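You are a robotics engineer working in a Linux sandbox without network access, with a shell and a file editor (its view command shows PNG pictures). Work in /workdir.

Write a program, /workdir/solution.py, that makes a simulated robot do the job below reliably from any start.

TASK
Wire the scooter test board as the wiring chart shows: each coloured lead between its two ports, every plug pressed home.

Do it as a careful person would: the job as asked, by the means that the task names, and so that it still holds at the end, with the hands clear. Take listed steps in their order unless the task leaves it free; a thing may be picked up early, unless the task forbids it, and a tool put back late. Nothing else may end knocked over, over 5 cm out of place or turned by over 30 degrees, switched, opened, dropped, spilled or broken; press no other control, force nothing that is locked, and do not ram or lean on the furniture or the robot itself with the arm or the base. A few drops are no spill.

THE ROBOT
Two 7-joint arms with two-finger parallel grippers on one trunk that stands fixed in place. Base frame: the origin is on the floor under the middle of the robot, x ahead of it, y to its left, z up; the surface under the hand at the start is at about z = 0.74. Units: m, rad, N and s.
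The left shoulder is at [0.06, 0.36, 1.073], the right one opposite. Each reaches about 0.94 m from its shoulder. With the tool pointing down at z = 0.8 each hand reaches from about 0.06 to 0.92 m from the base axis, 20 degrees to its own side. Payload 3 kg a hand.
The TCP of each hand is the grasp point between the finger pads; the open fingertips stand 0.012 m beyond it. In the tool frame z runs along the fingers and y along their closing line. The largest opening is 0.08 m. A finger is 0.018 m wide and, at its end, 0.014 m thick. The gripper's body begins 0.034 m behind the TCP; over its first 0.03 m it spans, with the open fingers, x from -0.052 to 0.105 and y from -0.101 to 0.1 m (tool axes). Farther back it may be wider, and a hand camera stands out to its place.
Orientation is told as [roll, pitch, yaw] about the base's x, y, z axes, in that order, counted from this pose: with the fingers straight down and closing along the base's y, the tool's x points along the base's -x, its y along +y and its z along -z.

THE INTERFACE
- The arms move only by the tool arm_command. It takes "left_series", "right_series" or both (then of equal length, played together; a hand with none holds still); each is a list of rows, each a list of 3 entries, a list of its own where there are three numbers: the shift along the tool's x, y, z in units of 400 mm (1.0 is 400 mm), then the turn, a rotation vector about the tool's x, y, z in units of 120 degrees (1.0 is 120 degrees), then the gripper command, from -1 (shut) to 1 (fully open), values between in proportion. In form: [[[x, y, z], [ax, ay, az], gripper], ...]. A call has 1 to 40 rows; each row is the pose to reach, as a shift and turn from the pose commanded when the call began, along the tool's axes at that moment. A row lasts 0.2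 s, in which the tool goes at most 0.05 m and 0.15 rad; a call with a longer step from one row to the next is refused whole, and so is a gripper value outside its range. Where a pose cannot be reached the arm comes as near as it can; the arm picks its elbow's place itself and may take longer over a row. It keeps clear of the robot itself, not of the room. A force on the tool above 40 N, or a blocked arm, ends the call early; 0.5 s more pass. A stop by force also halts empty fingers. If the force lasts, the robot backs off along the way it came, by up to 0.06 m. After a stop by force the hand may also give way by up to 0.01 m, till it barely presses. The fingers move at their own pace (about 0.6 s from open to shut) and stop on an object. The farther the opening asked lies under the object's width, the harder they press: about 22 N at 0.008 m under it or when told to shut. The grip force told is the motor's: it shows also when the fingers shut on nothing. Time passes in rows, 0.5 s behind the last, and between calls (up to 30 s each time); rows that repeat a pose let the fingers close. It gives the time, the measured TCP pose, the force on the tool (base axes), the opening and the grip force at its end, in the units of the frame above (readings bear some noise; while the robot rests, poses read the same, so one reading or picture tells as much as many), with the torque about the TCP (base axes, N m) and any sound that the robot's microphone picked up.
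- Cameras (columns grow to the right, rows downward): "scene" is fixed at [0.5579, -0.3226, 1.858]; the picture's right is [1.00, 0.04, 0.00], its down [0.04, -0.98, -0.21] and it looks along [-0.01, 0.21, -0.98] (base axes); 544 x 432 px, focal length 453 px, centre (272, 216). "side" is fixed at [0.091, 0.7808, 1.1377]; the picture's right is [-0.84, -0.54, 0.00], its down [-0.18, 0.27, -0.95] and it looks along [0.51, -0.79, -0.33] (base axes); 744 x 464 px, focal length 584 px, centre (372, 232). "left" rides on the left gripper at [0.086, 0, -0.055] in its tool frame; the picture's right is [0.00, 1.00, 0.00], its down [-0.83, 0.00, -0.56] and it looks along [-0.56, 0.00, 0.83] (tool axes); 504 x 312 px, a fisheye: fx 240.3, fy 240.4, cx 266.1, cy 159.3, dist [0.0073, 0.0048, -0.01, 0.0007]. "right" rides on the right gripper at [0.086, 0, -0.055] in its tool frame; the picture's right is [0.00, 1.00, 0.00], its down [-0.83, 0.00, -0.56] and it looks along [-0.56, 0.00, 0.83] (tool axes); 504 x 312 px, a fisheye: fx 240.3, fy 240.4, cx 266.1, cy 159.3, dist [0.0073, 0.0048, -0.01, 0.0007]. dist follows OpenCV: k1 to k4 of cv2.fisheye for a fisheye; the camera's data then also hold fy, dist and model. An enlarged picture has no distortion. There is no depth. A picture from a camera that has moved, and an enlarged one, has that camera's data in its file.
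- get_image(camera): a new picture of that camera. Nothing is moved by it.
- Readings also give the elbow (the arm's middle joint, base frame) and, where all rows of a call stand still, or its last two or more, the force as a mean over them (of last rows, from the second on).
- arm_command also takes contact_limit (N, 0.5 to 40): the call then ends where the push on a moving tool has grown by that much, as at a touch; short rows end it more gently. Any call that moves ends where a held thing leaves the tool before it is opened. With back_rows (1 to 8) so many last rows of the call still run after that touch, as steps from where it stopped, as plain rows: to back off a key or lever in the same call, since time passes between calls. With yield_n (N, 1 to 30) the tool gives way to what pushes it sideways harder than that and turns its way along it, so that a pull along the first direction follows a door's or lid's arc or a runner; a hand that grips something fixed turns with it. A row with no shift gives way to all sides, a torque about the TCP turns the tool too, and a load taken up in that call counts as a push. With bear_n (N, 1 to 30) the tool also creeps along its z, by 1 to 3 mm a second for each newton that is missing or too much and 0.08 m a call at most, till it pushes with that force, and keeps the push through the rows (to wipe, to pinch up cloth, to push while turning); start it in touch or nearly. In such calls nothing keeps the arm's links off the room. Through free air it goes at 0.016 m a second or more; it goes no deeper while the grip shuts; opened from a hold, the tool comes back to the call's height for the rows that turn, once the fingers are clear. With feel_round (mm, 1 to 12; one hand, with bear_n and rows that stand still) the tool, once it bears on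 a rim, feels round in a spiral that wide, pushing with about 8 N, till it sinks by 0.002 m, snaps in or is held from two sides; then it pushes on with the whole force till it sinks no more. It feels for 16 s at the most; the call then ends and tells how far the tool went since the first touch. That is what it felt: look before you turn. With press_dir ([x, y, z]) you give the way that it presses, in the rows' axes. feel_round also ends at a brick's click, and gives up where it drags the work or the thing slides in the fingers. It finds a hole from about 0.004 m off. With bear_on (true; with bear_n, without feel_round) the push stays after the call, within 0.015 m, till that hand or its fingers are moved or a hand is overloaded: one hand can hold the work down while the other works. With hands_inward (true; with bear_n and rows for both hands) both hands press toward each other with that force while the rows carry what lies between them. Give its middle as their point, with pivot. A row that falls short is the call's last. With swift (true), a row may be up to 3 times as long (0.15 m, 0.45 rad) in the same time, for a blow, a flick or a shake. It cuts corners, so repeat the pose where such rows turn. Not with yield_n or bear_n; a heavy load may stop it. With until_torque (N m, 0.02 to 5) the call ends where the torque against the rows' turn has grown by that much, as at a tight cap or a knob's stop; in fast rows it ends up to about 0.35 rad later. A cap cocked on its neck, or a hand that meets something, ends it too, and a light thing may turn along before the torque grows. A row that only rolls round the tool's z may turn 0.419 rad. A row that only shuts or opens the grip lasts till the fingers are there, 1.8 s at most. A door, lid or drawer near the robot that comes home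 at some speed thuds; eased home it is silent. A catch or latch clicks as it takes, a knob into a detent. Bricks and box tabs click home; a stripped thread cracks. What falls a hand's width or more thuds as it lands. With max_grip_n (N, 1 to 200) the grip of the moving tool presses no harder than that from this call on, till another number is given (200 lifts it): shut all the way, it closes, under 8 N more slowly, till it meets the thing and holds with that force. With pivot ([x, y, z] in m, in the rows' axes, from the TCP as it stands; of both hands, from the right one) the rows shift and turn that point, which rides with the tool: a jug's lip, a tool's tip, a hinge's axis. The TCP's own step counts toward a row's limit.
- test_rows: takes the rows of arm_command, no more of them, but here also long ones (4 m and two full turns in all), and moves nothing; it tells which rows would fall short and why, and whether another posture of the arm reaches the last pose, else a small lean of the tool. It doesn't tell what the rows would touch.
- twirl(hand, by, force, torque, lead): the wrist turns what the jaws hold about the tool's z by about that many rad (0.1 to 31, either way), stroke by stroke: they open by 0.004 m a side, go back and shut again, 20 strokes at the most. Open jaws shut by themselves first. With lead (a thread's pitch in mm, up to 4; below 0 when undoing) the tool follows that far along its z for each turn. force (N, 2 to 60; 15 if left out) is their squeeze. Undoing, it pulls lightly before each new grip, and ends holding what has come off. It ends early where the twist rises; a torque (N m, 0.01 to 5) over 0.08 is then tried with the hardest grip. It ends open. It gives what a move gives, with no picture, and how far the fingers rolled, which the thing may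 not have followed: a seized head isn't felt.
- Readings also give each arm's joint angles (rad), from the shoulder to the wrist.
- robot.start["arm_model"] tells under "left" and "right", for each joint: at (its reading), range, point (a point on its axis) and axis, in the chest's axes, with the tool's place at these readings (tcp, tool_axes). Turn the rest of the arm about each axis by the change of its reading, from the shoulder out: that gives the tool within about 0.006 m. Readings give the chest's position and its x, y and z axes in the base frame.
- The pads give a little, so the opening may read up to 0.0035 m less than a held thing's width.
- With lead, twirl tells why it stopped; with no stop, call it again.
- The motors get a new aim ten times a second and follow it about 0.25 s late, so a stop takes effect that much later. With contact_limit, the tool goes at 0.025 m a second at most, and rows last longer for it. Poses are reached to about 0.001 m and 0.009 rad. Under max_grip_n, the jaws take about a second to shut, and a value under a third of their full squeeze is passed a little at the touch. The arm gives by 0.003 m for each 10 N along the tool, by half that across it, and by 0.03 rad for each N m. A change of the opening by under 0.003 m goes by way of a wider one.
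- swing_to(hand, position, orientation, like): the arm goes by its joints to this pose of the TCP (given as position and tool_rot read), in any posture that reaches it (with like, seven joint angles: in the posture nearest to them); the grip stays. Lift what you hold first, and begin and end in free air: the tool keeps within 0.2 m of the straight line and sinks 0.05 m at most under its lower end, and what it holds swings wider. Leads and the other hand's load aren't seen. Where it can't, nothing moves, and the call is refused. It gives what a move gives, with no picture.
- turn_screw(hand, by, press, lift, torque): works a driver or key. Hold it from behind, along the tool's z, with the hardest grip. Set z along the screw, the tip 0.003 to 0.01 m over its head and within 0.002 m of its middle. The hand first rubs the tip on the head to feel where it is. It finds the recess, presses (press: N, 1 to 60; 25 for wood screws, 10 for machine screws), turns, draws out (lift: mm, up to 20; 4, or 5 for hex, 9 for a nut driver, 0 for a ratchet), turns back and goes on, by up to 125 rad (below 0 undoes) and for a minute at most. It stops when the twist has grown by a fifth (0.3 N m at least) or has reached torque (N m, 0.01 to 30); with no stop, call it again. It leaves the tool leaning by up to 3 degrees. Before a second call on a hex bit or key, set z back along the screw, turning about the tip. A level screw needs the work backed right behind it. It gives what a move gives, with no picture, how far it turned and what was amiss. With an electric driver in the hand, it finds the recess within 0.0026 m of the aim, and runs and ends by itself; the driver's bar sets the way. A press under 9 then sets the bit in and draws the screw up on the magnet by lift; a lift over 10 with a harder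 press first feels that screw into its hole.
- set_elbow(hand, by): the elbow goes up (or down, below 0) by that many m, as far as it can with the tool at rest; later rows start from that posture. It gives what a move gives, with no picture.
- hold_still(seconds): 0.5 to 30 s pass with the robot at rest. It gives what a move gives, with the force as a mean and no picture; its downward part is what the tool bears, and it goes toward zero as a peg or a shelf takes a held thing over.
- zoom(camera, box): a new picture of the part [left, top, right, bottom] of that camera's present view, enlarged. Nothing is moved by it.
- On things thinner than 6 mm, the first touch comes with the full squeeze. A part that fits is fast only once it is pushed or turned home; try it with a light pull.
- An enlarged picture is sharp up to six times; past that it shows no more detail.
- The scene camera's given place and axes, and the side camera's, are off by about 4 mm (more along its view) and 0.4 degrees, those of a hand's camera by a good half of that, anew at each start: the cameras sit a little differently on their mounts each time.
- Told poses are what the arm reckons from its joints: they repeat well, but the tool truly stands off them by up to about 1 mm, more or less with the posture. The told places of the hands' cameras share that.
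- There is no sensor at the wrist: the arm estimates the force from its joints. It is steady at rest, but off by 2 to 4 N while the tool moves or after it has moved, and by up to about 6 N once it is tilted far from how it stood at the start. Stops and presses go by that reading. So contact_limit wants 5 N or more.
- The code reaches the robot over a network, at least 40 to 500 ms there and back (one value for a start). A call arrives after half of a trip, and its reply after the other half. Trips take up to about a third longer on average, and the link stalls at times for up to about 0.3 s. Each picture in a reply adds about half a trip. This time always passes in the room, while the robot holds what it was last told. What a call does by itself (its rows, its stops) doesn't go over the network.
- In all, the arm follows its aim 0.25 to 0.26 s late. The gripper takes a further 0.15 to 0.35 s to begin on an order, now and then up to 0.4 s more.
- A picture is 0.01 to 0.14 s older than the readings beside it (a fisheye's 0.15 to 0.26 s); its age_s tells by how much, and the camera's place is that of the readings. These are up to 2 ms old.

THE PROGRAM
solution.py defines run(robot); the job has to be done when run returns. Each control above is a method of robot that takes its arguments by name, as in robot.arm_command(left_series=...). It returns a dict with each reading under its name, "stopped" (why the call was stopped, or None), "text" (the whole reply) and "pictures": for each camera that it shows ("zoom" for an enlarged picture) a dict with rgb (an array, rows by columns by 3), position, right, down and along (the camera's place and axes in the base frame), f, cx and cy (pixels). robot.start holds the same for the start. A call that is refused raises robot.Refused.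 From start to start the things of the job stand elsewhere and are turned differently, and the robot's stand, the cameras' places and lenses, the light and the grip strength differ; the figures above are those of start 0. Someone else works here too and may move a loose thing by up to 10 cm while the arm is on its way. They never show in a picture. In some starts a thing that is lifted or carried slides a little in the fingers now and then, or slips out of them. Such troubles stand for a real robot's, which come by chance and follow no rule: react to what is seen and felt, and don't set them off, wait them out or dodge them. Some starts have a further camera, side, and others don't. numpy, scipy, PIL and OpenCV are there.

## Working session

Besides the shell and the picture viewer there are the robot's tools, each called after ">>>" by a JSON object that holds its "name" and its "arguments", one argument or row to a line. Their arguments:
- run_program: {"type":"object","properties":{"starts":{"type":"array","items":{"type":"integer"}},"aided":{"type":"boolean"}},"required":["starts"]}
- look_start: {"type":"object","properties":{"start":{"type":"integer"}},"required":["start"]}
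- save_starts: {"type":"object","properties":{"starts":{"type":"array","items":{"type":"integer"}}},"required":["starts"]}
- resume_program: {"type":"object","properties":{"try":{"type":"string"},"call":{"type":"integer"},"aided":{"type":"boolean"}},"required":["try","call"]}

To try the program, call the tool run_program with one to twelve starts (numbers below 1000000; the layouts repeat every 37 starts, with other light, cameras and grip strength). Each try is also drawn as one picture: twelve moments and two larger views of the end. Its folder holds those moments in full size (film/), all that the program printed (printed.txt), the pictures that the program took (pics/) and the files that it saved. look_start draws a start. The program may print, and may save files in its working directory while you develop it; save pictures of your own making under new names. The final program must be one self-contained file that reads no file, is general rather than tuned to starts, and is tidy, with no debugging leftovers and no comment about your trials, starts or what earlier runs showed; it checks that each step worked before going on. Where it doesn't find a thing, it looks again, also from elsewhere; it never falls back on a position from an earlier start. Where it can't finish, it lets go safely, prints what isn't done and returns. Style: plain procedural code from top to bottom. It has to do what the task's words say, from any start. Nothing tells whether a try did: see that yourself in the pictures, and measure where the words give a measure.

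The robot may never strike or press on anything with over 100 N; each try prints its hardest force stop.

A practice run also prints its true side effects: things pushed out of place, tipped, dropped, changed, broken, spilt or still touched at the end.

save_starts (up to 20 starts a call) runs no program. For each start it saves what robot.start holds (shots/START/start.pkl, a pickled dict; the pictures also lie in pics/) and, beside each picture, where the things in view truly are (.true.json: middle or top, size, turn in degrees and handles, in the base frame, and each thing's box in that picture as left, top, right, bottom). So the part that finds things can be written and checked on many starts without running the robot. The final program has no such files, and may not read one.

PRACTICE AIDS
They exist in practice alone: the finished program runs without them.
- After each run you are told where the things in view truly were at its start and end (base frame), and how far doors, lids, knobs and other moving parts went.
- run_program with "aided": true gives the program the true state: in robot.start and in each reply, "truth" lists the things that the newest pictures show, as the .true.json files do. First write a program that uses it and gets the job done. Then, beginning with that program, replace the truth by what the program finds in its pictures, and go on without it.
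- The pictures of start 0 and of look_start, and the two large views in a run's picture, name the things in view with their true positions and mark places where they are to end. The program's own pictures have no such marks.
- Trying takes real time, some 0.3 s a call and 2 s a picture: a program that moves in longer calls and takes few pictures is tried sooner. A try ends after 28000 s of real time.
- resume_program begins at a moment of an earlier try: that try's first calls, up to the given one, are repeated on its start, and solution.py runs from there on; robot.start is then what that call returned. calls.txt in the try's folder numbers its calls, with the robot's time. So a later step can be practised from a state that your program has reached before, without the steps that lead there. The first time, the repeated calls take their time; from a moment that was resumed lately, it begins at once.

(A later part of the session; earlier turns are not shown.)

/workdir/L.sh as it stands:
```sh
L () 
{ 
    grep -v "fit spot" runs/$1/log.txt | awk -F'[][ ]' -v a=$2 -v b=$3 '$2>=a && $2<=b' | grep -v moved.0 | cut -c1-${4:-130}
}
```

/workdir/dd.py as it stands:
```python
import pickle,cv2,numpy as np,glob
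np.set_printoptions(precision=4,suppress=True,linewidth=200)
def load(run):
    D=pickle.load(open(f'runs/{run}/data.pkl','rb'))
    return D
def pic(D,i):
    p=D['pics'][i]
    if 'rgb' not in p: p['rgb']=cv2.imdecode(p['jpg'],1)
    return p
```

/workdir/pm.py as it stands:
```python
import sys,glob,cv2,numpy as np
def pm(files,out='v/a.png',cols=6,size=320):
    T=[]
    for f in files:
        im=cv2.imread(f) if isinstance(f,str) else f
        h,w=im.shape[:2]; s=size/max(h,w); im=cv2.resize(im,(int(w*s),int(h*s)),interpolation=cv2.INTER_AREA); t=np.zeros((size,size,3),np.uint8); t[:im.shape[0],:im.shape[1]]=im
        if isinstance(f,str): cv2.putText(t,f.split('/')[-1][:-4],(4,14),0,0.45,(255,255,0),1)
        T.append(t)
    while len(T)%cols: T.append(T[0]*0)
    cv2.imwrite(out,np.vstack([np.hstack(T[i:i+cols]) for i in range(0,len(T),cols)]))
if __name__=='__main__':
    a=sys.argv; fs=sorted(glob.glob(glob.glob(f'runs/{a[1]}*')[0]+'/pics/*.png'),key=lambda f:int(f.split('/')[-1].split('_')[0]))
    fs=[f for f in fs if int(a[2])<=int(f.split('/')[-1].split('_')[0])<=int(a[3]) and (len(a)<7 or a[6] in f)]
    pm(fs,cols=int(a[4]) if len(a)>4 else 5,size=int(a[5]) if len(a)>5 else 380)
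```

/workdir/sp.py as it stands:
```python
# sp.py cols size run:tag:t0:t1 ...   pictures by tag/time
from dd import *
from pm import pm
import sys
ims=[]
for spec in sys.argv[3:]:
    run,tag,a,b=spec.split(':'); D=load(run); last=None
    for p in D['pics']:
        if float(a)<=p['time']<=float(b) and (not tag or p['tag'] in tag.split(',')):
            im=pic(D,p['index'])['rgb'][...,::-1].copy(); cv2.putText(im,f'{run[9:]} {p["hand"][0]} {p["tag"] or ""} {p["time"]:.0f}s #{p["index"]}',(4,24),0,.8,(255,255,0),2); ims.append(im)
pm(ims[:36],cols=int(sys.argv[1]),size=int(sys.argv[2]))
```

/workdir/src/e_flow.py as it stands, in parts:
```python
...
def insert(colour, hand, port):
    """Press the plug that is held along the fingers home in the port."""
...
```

View /workdir/v/a.png

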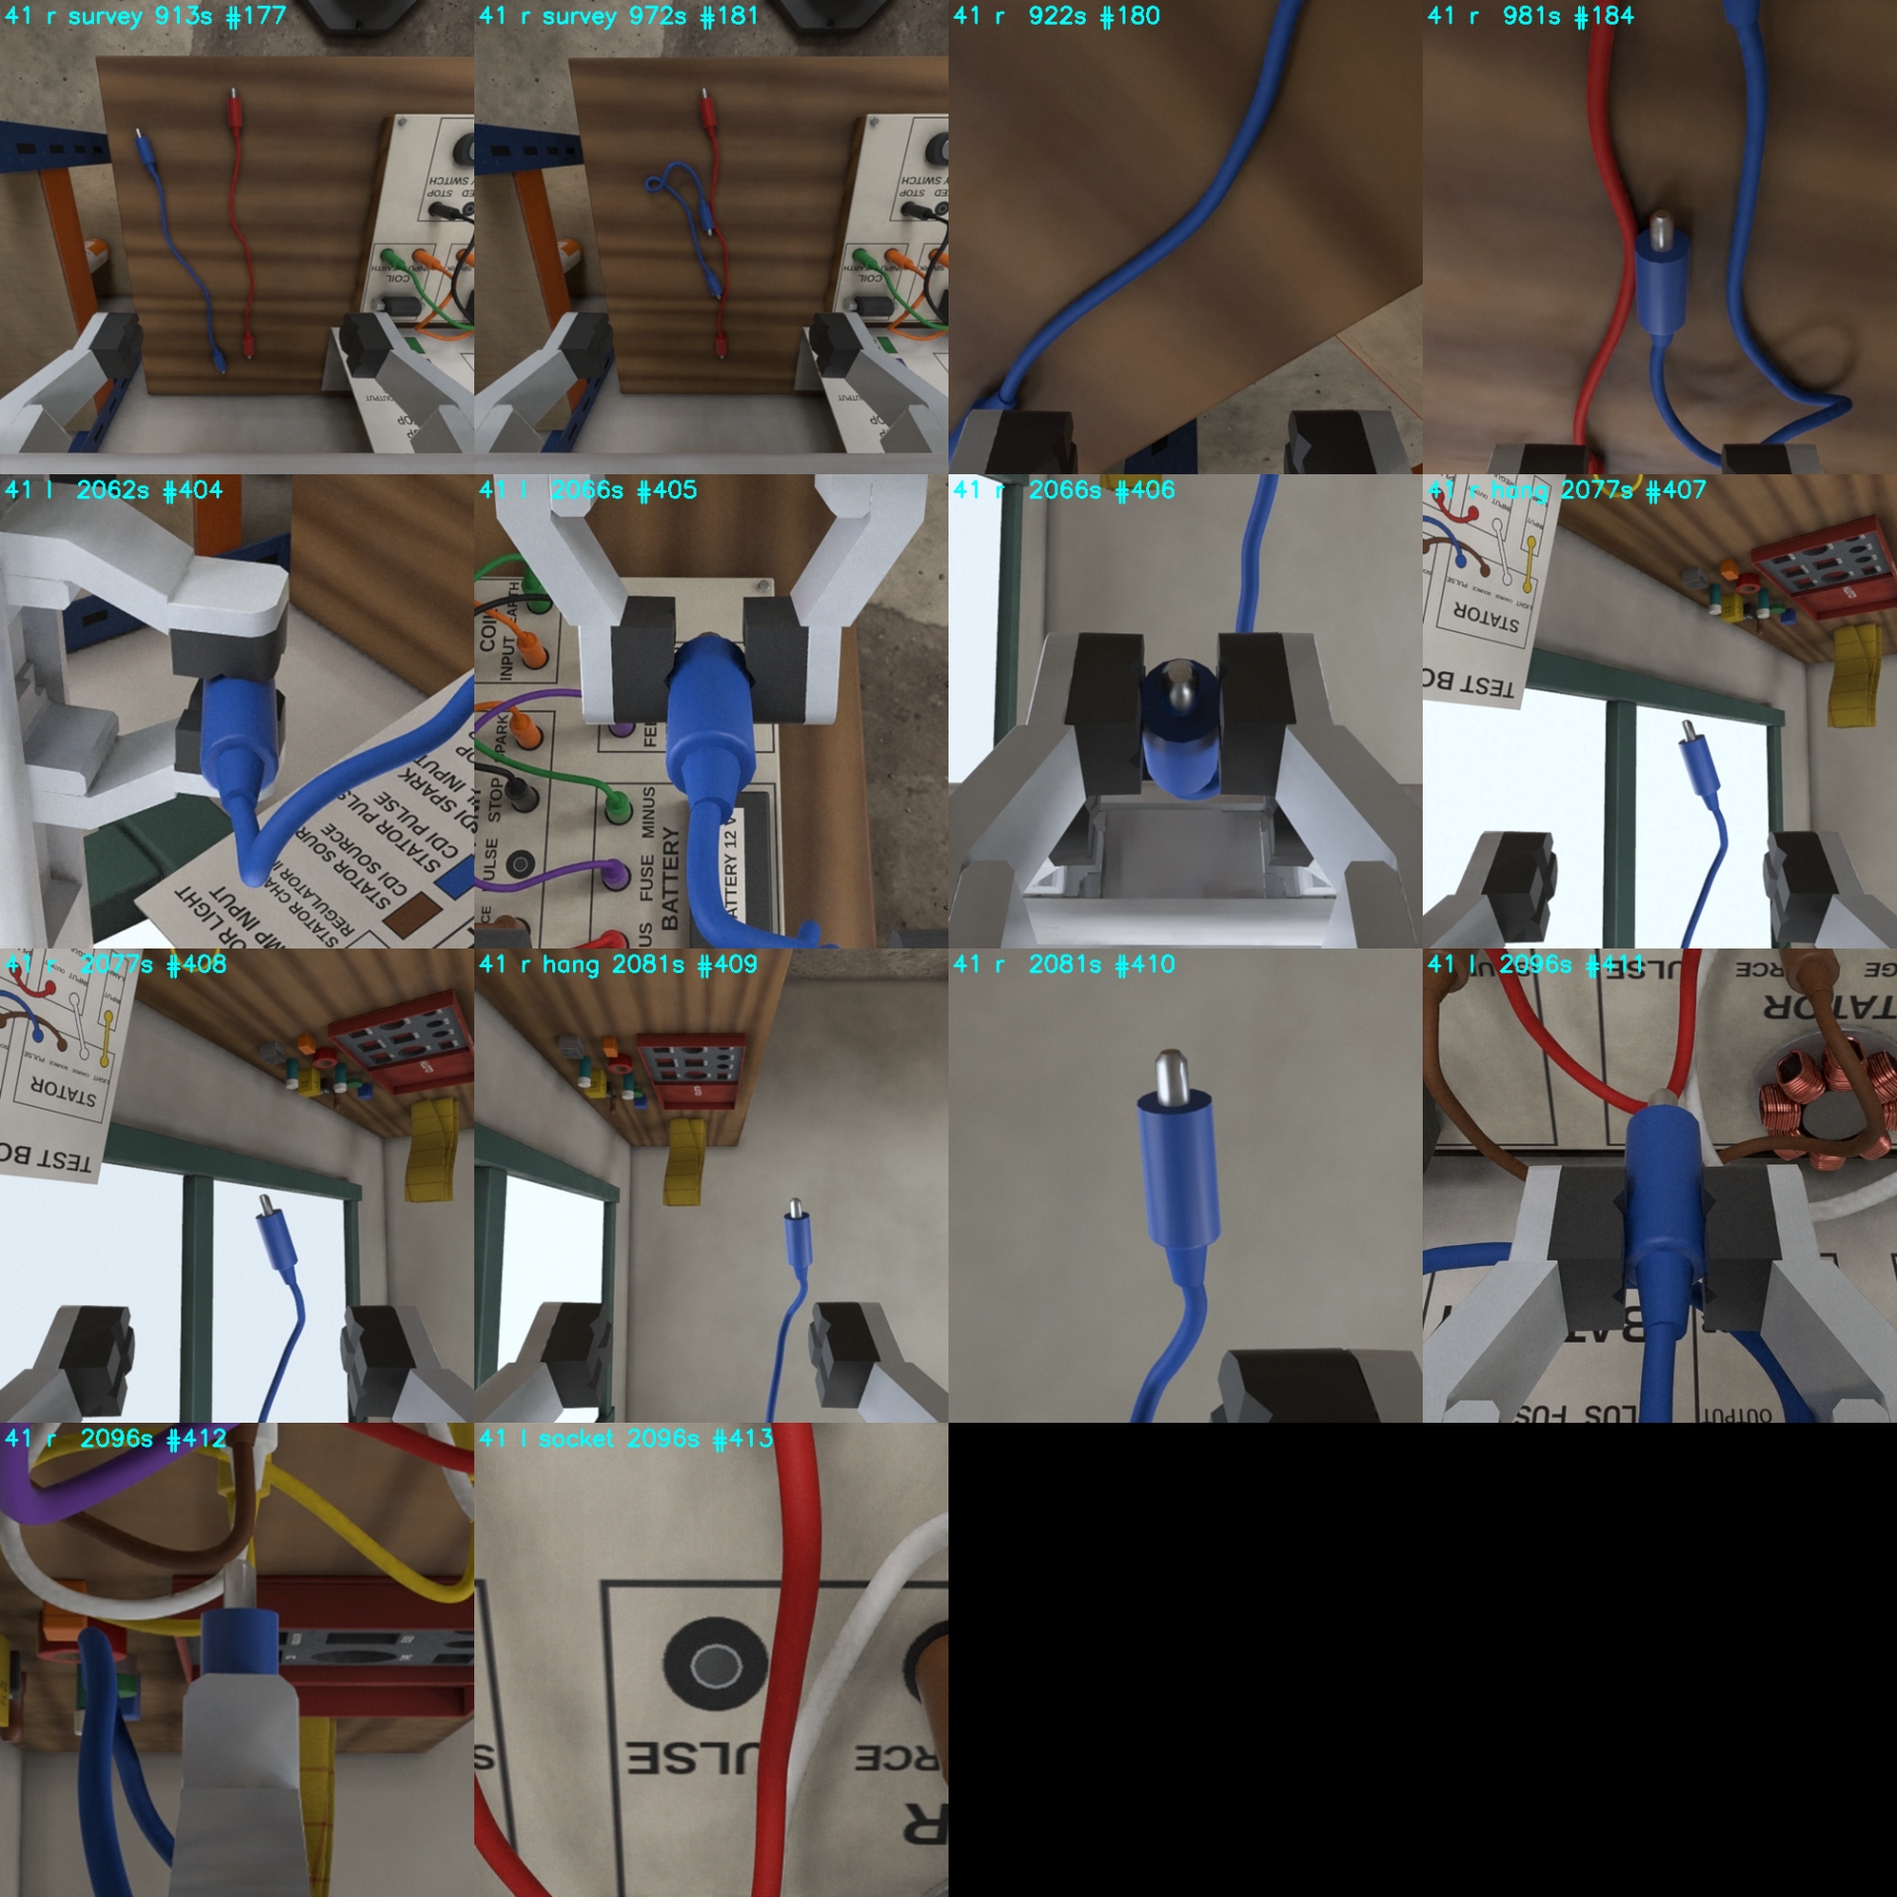

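```bash
cd /workdir && cat > /tmp/tw.py <<'E'
import sys; sys.path.insert(0,'/workdir')
from dd import *
D=load('021_start41')
for c in D['calls']:
    if 915<c['time']<968: print(c['time'],c['right_position'],c['right_tool_rot'],c['right_width'],c['right_joint angles'][-1])
E
python3 /tmp/tw.py; grep -h -A1 " drag " runs/021_*/log.txt runs/015_*/log.txt | grep -v "^--" | cut -c1-90; . L.sh; L 021_start69 36 60 150
```

```text
922.1 [0.6805, -0.4597, 0.8129] [-0.005, -0.002, -2.299] 0.0331 1.874
923.9 [0.6814, -0.46, 0.7821] [0.003, 0.002, -2.299] 0.0331 1.857
925.2 [0.6818, -0.4601, 0.7699] [0.003, 0.001, -2.29] 0.0331 1.843
928.5 [0.681, -0.459, 0.7521] [0.003, 0.001, -2.29] 0.0331 1.834
930.0 [0.6809, -0.459, 0.7522] [0.003, 0.001, -2.29] 0.0025 1.834
938.7 [0.6553, -0.4449, 0.7974] [-0.002, 0.0, -0.585] 0.0025 0.389
947.5 [0.6278, -0.4269, 0.7979] [-0.004, -0.005, 1.304] 0.0025 -1.218
956.2 [0.6139, -0.4123, 0.7608] [0.005, -0.003, 3.063] 0.0025 -2.669
957.1 [0.6176, -0.4121, 0.7555] [-0.002, -0.002, 3.055] 0.0025 -2.663
963.4 [0.6173, -0.4121, 0.756] [-0.003, -0.002, 3.055] 0.0166 -2.663
965.1 [0.6162, -0.4114, 0.8308] [-0.003, -0.002, 3.053] 0.0166 -2.754
[538 930s 1898r] drag 1.92 [-0.0564 -0.3919 -0.0115]
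[544 965s 1974r] step blue {'left': None, 'right': None} [3, 5]
[123 204s 388r] drag 0.09 [-0.0642  0.4692 -0.0115]
[126 211s 403r] step brown {'left': None, 'right': None} [2, 4]
[563 930s 1955r] drag 1.02 [-0.0131 -0.2965 -0.0115]
[566 938s 1972r] step green {'left': None, 'right': None} [9, 15]
[196 385s 773r] drag 0.45 [-0.073  -0.3909 -0.0115]
[199 392s 783r] step blue {'left': None, 'right': None} [3, 5]
[192 379s 724r] drag 1.29 [-0.0388 -0.3901 -0.0115]
[195 386s 738r] step blue {'left': None, 'right': None} [3, 5]
[506 932s 1869r] drag 1.04 [-0.0791 -0.398  -0.0115]
[512 962s 1927r] step blue {'left': None, 'right': None} [3, 5]
[61 93s 122r] drag 0.39 [-0.0672  0.2501 -0.0115]
[64 99s 132r] step orange {'left': None, 'right': None} [7, 8]
[609 1016s 2085r] drag 0.29 [-0.0085 -0.4233 -0.0115]
[612 1022s 2094r] step blue {'left': None, 'right': None} [3, 5]
[622 1039s 2117r] drag 0.34 [-0.0712 -0.3896 -0.0115]
[625 1045s 2126r] step blue {'left': None, 'right': None} [3, 5]
[506 770s 1663r] drag 0.35 [-0.0732 -0.3949 -0.0115]
[509 778s 1677r] step blue {'left': None, 'right': None} [3, 5]
[46 74s 143r] drag 0.75 [-0.088   0.2346 -0.0115]
[49 80s 156r] step orange {'left': None, 'right': None} [7, 8]
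[190 294s 964r] drag 0.31 [-0.073  -0.3937 -0.0115]
[193 300s 980r] step blue {'left': None, 'right': None} [3, 5]
[203 314s 1015r] drag 0.57 [-0.0498 -0.3293 -0.0115]
[206 320s 1030r] step blue {'left': None, 'right': None} [3, 5]
[412 641s 1767r] drag 0.20 [-0.0492  0.4657 -0.0115]
[415 647s 1777r] step black {'left': None, 'right': None} [6, 17]
[519 808s 2118r] drag 0.32 [ 0.0129 -0.2611 -0.0115]
[522 817s 2128r] step green {'left': None, 'right': None} [9, 15]
[177 325s 984r] drag 0.22 [-0.0146 -0.3972 -0.0115]
[180 331s 1001r] step blue {'left': None, 'right': None} [3, 5]
[115 185s 609r] drag 0.10 [-0.0641  0.4666 -0.0115]
[118 192s 634r] step brown {'left': None, 'right': None} [2, 4]
[448 726s 1943r] drag 0.57 [ 0.0219 -0.298  -0.0115]
[451 735s 1961r] step green {'left': None, 'right': None} [9, 15]
[461 750s 1985r] drag 0.24 [ 0.0212 -0.3232 -0.0115]
[464 757s 1997r] step green {'left': None, 'right': None} [9, 15]
[474 772s 2023r] drag 0.27 [ 0.0163 -0.3489 -0.0115]
[477 779s 2035r] step green {'left': None, 'right': None} [9, 15]
[259 453s 1286r] drag 0.31 [-0.0405  0.2481 -0.0115]
[262 460s 1298r] step yellow {'left': None, 'right': None} [0, 10]
[182 295s 953r] drag 1.03 [-0.0647 -0.3166 -0.0115]
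[185 302s 974r] step blue {'left': None, 'right': None} [3, 5]
[179 269s 912r] drag 1.02 [-0.0534 -0.3029 -0.0115]
[182 276s 932r] step blue {'left': None, 'right': None} [3, 5]
[463 879s 2091r] drag 0.27 [-0.0501 -0.2534 -0.0115]
[466 886s 2099r] step green {'left': None, 'right': None} [9, 15]
[554 1057s 2377r] drag 0.33 [-0.0115 -0.3915 -0.0115]
[557 1066s 2389r] step red {'left': None, 'right': None} [12, 13]
[46 74s 143r] drag 1.38 [-0.0912  0.3049 -0.0115]
[49 80s 161r] step orange {'left': None, 'right': None} [7, 8]
[185 281s 932r] drag 0.45 [-0.05   -0.391  -0.0115]
[188 287s 944r] step blue {'left': None, 'right': None} [3, 5]
[199 315s 1081r] drag 0.29 [-0.0055 -0.3919 -0.0115]
[202 321s 1094r] step blue {'left': None, 'right': None} [3, 5]
[212 336s 1118r] drag 0.18 [-0.0675 -0.3918 -0.0115]
[215 343s 1126r] step blue {'left': None, 'right': None} [3, 5]
[289 456s 1351r] drag 0.33 [-0.0098  0.2531 -0.0115]
[292 462s 1362r] step yellow {'left': None, 'right': None} [0, 10]
[444 699s 1877r] drag 0.27 [-0.0468  0.4679 -0.0115]
[447 706s 1886r] step black {'left': None, 'right': None} [6, 17]
[36 59s 68r] step orange {'left': None, 'right': None} [7, 8]
[39 62s 75r] spot orange 2.21 1.36 28.9 43 [-0.0959  0.267  -0.0174]
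[40 62s 78r] spot orange 1.98 1.15 28.6 43 [ 0.2233  0.2471 -0.0179]
[40 62s 78r] plug cost 1.39
[40 62s 78r] grasp orange left 1.39 [-0.0972  0.2671 -0.0092] 10 None 0.022
[42 66s 84r] fit table orange 1.08 [1.38 0.85] moved [-0.  -1.1 -3.5] 1 deg err 2.2
[45 72s 89r]     stopped in row 8 (left hand): the force on the tool changed by as much as was asked; the commanded pose now li [] ('left', [0.478, 0.
[45 72s 89r] down 0.0081 [0.1, 1.7, 0.2]
[45 72s 89r] MISHAP orange the fingers met something on the way down
[51 79s 98r] step orange {'left': None, 'right': None} [7, 8]
[54 81s 106r] spot orange 2.21 1.32 29.0 43 [-0.096   0.2668 -0.0173]
[55 81s 109r] spot orange 1.88 1.14 28.9 43 [ 0.2234  0.2469 -0.0178]
[55 81s 109r] plug cost 2.33
[55 81s 109r] pinch cost 0.56
[55 81s 109r] grasp orange left 0.56 [-0.0314  0.2617 -0.0115] None (0.249, np.float64(90.0)) 0.013
[57 86s 114r] cable orange 0.88 [-0.0003 -0.001   0.    ]
[60 92s 120r] down -0.0005 [1.6, -1.2, 2.5]
```

```bash
cd /workdir && python3 sp.py 4 480 021_start41::1147:1215 021_start41::1640:1660 021_start41::2005:2022; grep -h "grasp" runs/021_*/log.txt runs/015_*/log.txt runs/013_*/log.txt | awk '$11=="10"||$11=="3"||$12=="10"||$12=="3"||$13=="10"||$13=="3"{print $7}' | sort -n | tail -30 | tr '\n' ' '
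```

```text
0.13 0.13 0.14 0.14 0.15 0.15 0.16 0.16 0.16 0.18 0.19 0.21 0.21 0.21 0.22 0.24 0.24 0.25 0.28 0.30 0.31 0.32 0.53 0.68 0.70 1.39 1.71 3.42 4.76 6.37 
```

View /workdir/v/a.png

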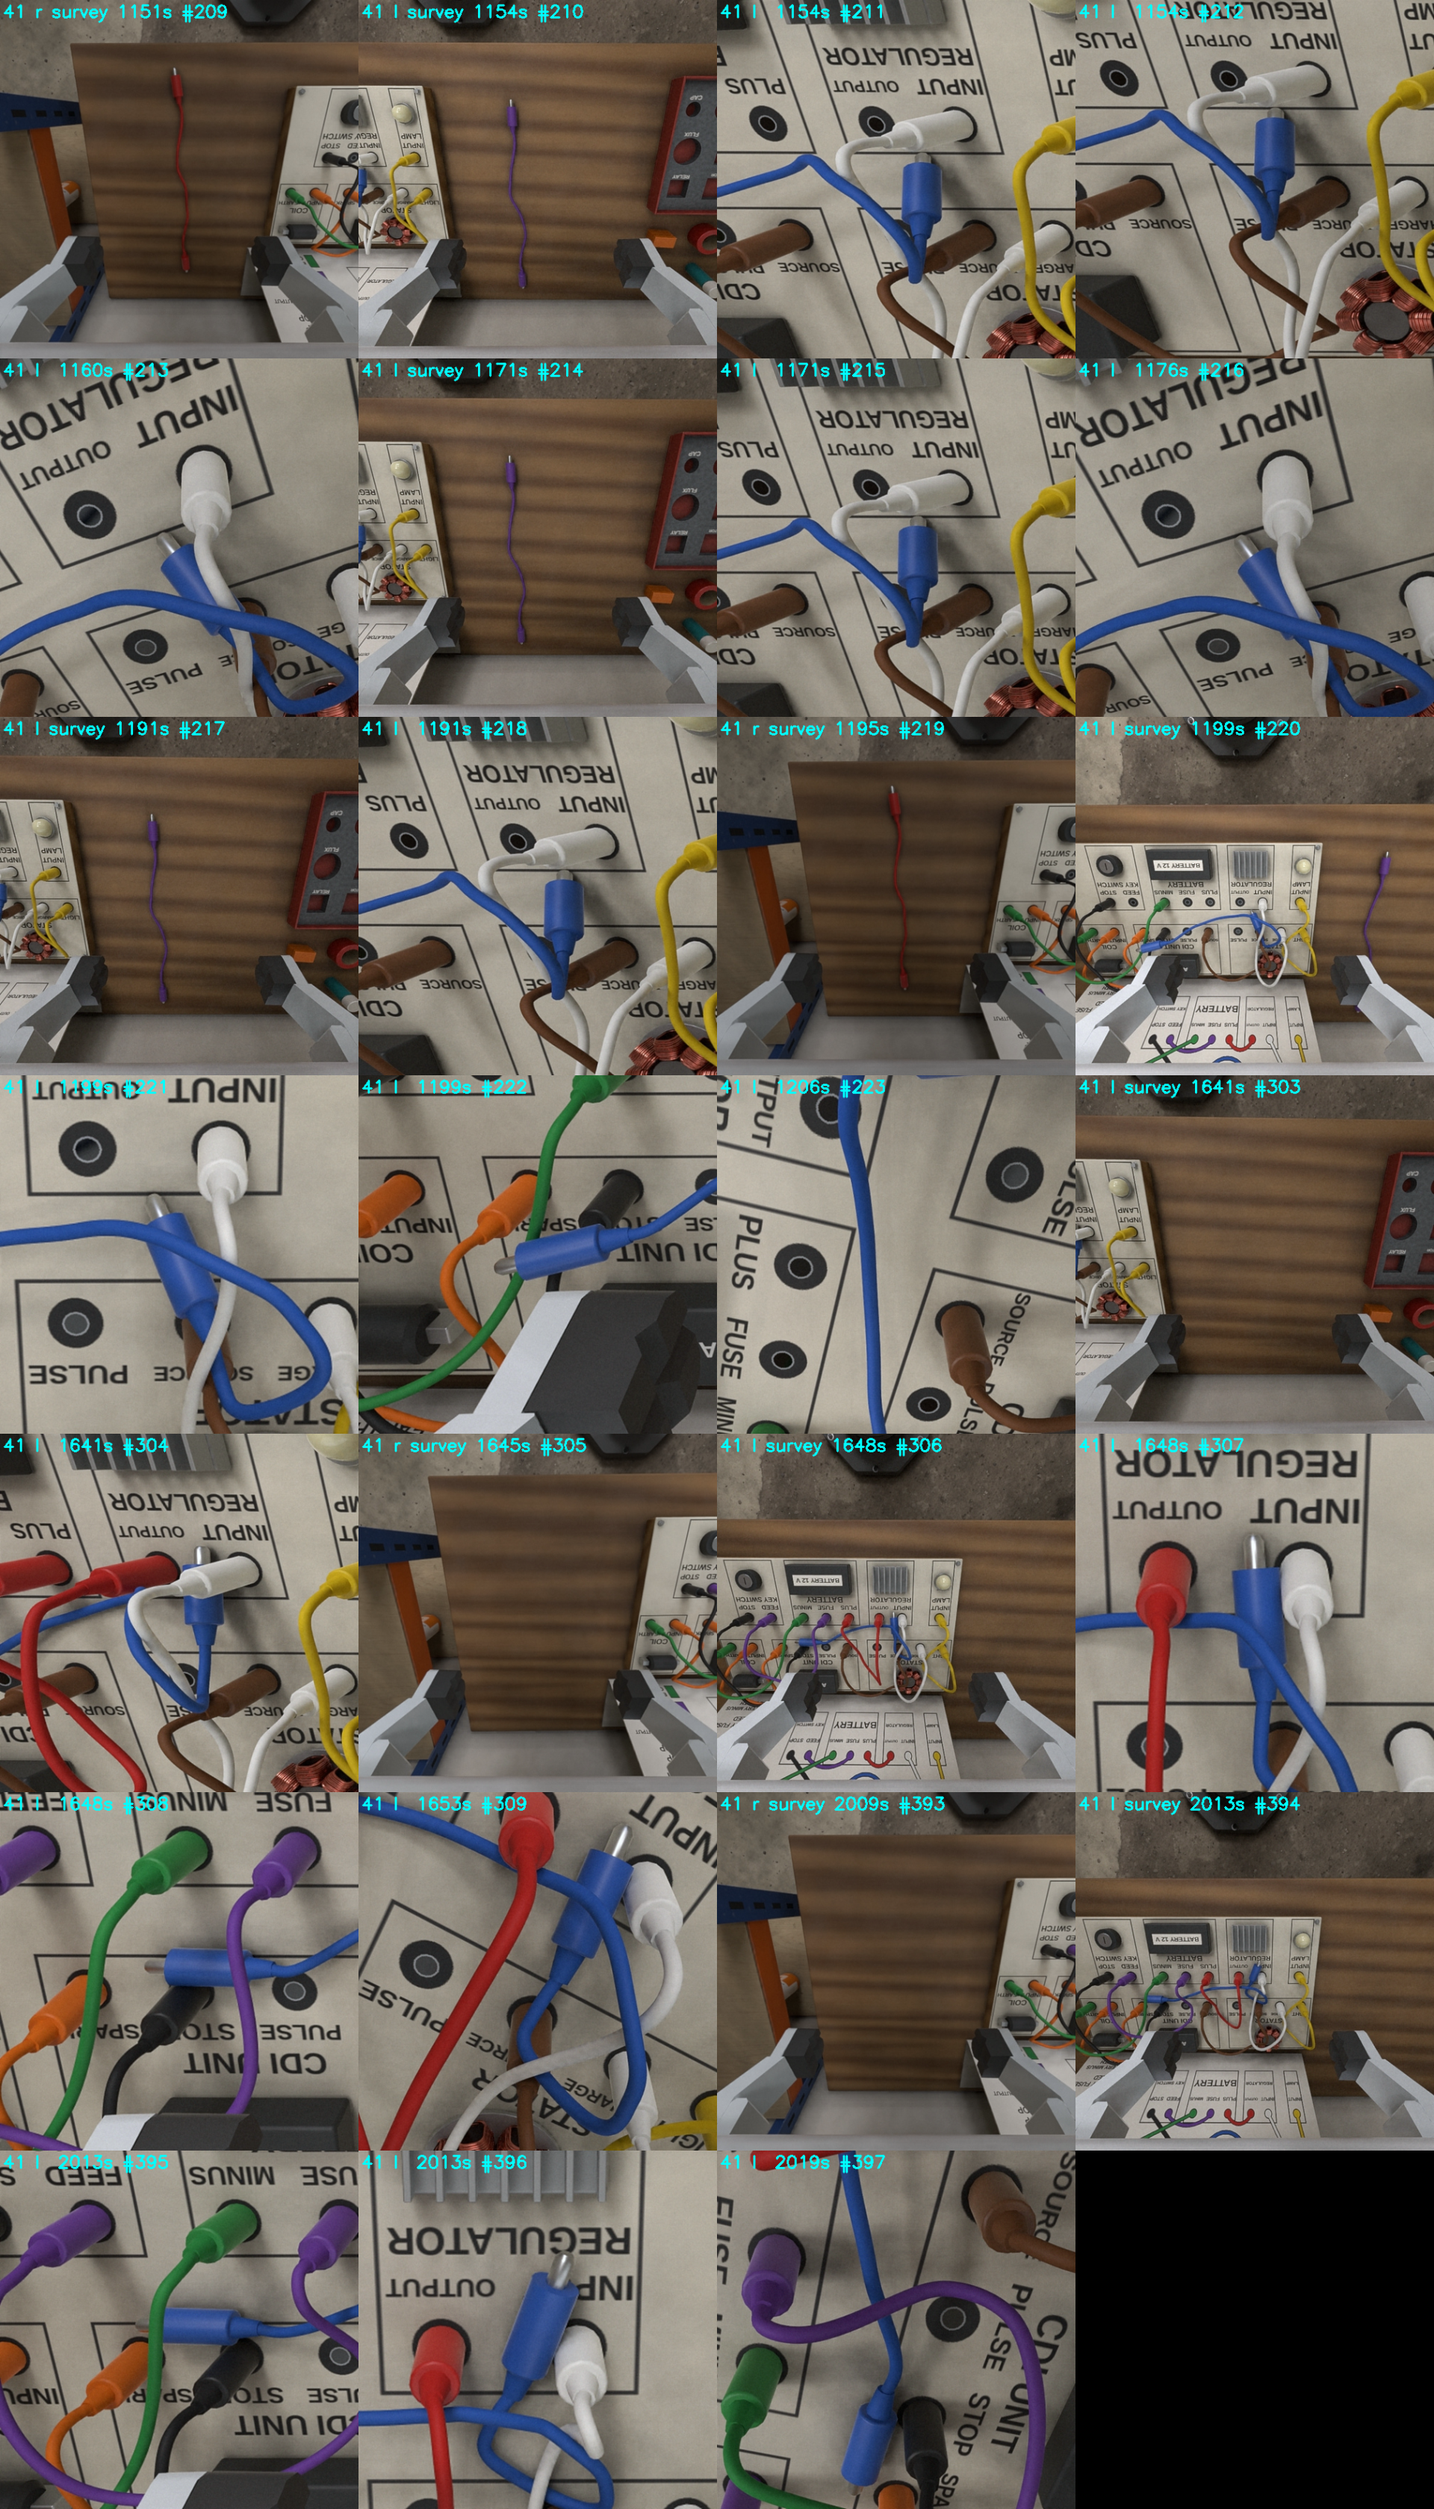

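```bash
cd /workdir && grep -E "MISHAP|grasp|spot red|cable red|down" runs/015_start48/log.txt | grep -v "fit spot" | awk -F'[][ ]' '$2>=480' | cut -c1-130 | head -60
```

```text
[481 781s 2047r] grasp green right 0.69 [ 0.0169 -0.3495 -0.0115] None (0.225, np.float64(90.0)) 0.013
[486 793s 2057r] down -0.0004 [-1.0, 0.2, -0.8]
[567 924s 2311r] spot red 1.54 0.94 29.9 43 [ 0.0225 -0.1603  0.0058]
[568 924s 2313r] spot red 1.47 0.54 26.2 43 [ 0.0027 -0.1215  0.0057]
[569 924s 2316r] spot red 1.24 0.65 29.9 43 [ 0.0194 -0.1546  0.0091]
[576 934s 2331r] grasp purple left 0.00 [-0.1183  0.3354 -0.0092] 10 None 0.022
[581 945s 2340r] down -0.0004 [0.4, -0.3, 1.0]
[643 1038s 2533r] spot red 1.71 0.89 29.9 43 [ 0.0296 -0.1611  0.0058]
[644 1038s 2535r] spot red 1.59 0.53 0.5 8 [-0.0132 -0.1002  0.0067]
[645 1038s 2538r] spot red 1.25 0.61 29.9 43 [ 0.0265 -0.1575  0.0089]
[651 1048s 2551r] spot red 1.65 0.89 29.6 43 [ 0.0294 -0.1612  0.0061]
[652 1048s 2554r] spot red 1.38 0.51 0.0 1 [-0.002  -0.117   0.0084]
[653 1048s 2556r] spot red 1.26 0.52 28.9 43 [ 0.0221 -0.1538  0.0131]
[653 1048s 2557r] grasp red right 19.91 [-0.0081  0.0455  0.0125] None (0.216, np.float64(-90.0)) 0.013
[655 1056s 2562r] cable red 0.00 [-0.  0.  0.]
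[655 1056s 2562r] MISHAP red the cable is no longer where it was seen
[664 1067s 2577r] spot red 1.71 0.91 30.1 43 [ 0.0298 -0.1611  0.0061]
[665 1067s 2580r] spot red 1.36 0.54 0.7 8 [-0.013  -0.1006  0.0064]
[666 1067s 2584r] spot red 1.22 0.41 30.4 43 [ 0.0218 -0.1465  0.0099]
[666 1067s 2584r] grasp red right 17.13 [ 0.0038 -0.108   0.0125] None (0.255, np.float64(-90.0)) 0.033
[668 1073s 2588r] cable red 0.00 [-0. -0.  0.]
[668 1073s 2588r] MISHAP red the cable is no longer where it was seen
[677 1083s 2601r] spot red 1.75 0.89 29.7 43 [ 0.0294 -0.1615  0.0061]
[678 1083s 2604r] spot red 1.38 0.54 0.6 8 [-0.013  -0.1009  0.0067]
[679 1083s 2607r] spot red 1.26 0.60 29.9 43 [ 0.0271 -0.1585  0.0087]
[679 1083s 2607r] grasp red right 20.81 [-0.0055  0.0448  0.0125] None (0.216, np.float64(90.0)) 0.013
[681 1091s 2613r] cable red 0.00 [-0. -0.  0.]
[681 1091s 2613r] MISHAP red the cable is no longer where it was seen
[690 1102s 2627r] spot red 1.76 0.88 30.2 43 [ 0.0293 -0.1612  0.0061]
[691 1102s 2629r] spot red 1.52 0.54 1.0 8 [-0.0131 -0.1004  0.0066]
[692 1102s 2632r] spot red 1.30 0.46 0.0 1 [ 0.0226 -0.1251  0.0026]
[692 1102s 2633r] grasp red right 20.20 [ 0.0031 -0.1079  0.0125] None (0.255, np.float64(-90.0)) 0.033
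[694 1109s 2638r] cable red 0.00 [-0. -0.  0.]
[694 1109s 2638r] MISHAP red the cable is no longer where it was seen
[703 1118s 2651r] spot red 1.67 0.90 30.2 43 [ 0.0294 -0.1611  0.0061]
[704 1118s 2654r] spot red 1.41 0.52 0.0 1 [-0.0014 -0.1171  0.008 ]
[705 1118s 2656r] spot red 1.17 0.39 0.7 3 [ 0.0113 -0.1248  0.0024]
[705 1118s 2657r] grasp red right 22.67 [-0.0085  0.015   0.0125] None (0.186, np.float64(-90.0)) 0.033
[707 1126s 2661r] cable red 0.00 [-0.  0.  0.]
[707 1126s 2661r] MISHAP red the cable is no longer where it was seen
[720 1142s 2682r] spot red 1.73 0.89 29.9 43 [ 0.0301 -0.161   0.0059]
[721 1142s 2685r] spot red 1.53 0.53 0.0 1 [-0.0012 -0.1166  0.0076]
[722 1142s 2688r] spot red 1.29 0.61 0.0 1 [ 0.0227 -0.1342  0.0015]
[722 1142s 2688r] grasp red right 25.47 [-0.0075  0.045   0.0125] None (0.216, np.float64(90.0)) 0.013
[724 1150s 2693r] cable red 0.00 [-0. -0.  0.]
[724 1150s 2693r] MISHAP red the cable is no longer where it was seen
[733 1161s 2707r] spot red 1.71 0.91 30.0 43 [ 0.0296 -0.1613  0.0062]
[734 1161s 2710r] spot red 1.53 0.51 0.4 8 [-0.0133 -0.1018  0.007 ]
[735 1161s 2712r] spot red 1.27 0.55 29.8 43 [ 0.0239 -0.1543  0.0108]
[735 1161s 2713r] grasp red right 25.89 [-0.008   0.0451  0.0125] None (0.216, np.float64(90.0)) 0.013
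[737 1168s 2718r] cable red 0.00 [-0. -0.  0.]
[737 1168s 2718r] MISHAP red the cable is no longer where it was seen
[746 1180s 2730r] spot red 1.74 0.91 30.1 43 [ 0.0328 -0.1599  0.0023]
[747 1180s 2734r] spot red 1.24 0.52 0.0 1 [-0.0016 -0.1168  0.0082]
[748 1180s 2737r] spot red 1.22 0.47 0.0 1 [ 0.0206 -0.1198  0.0057]
[748 1180s 2738r] grasp red right 22.07 [ 0.0018 -0.1069  0.0125] None (0.255, np.float64(-90.0)) 0.033
[750 1186s 2742r] cable red 0.00 [-0. -0.  0.]
[750 1186s 2742r] MISHAP red the cable is no longer where it was seen
[759 1195s 2753r] spot red 1.69 0.88 30.2 43 [ 0.0297 -0.1613  0.0061]
[760 1195s 2755r] spot red 1.43 0.53 26.7 43 [ 0.0054 -0.1245  0.0064]
```

```bash
cd /workdir && python3 sp.py 4 480 015_start48:survey:920:926 015_start48::1048:1057 015_start48::1073:1074; ls runs/015_start48 runs/021_start41; grep -n "" runs/021_start41/calls.txt | sed -n '636,644p' | cut -c1-150
```

```text
runs/015_start48:
calls.txt
data.pkl
film
film.png
log.txt
pics
printed.txt
solution.py

runs/021_start41:
calls.txt
data.pkl
film
film.png
log.txt
pics
printed.txt
solution.py
636:636 1138.9 s arm_command
637:637 1139.2 s get_image
638:638 1140.8 s arm_command
639:639 1142.5 s arm_command
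640:640 1144.3 s arm_command
641:641 1145.4 s arm_command
642:642 1147.1 s arm_command
643:643 1151.1 s arm_command
644:644 1151.4 s zoom
```

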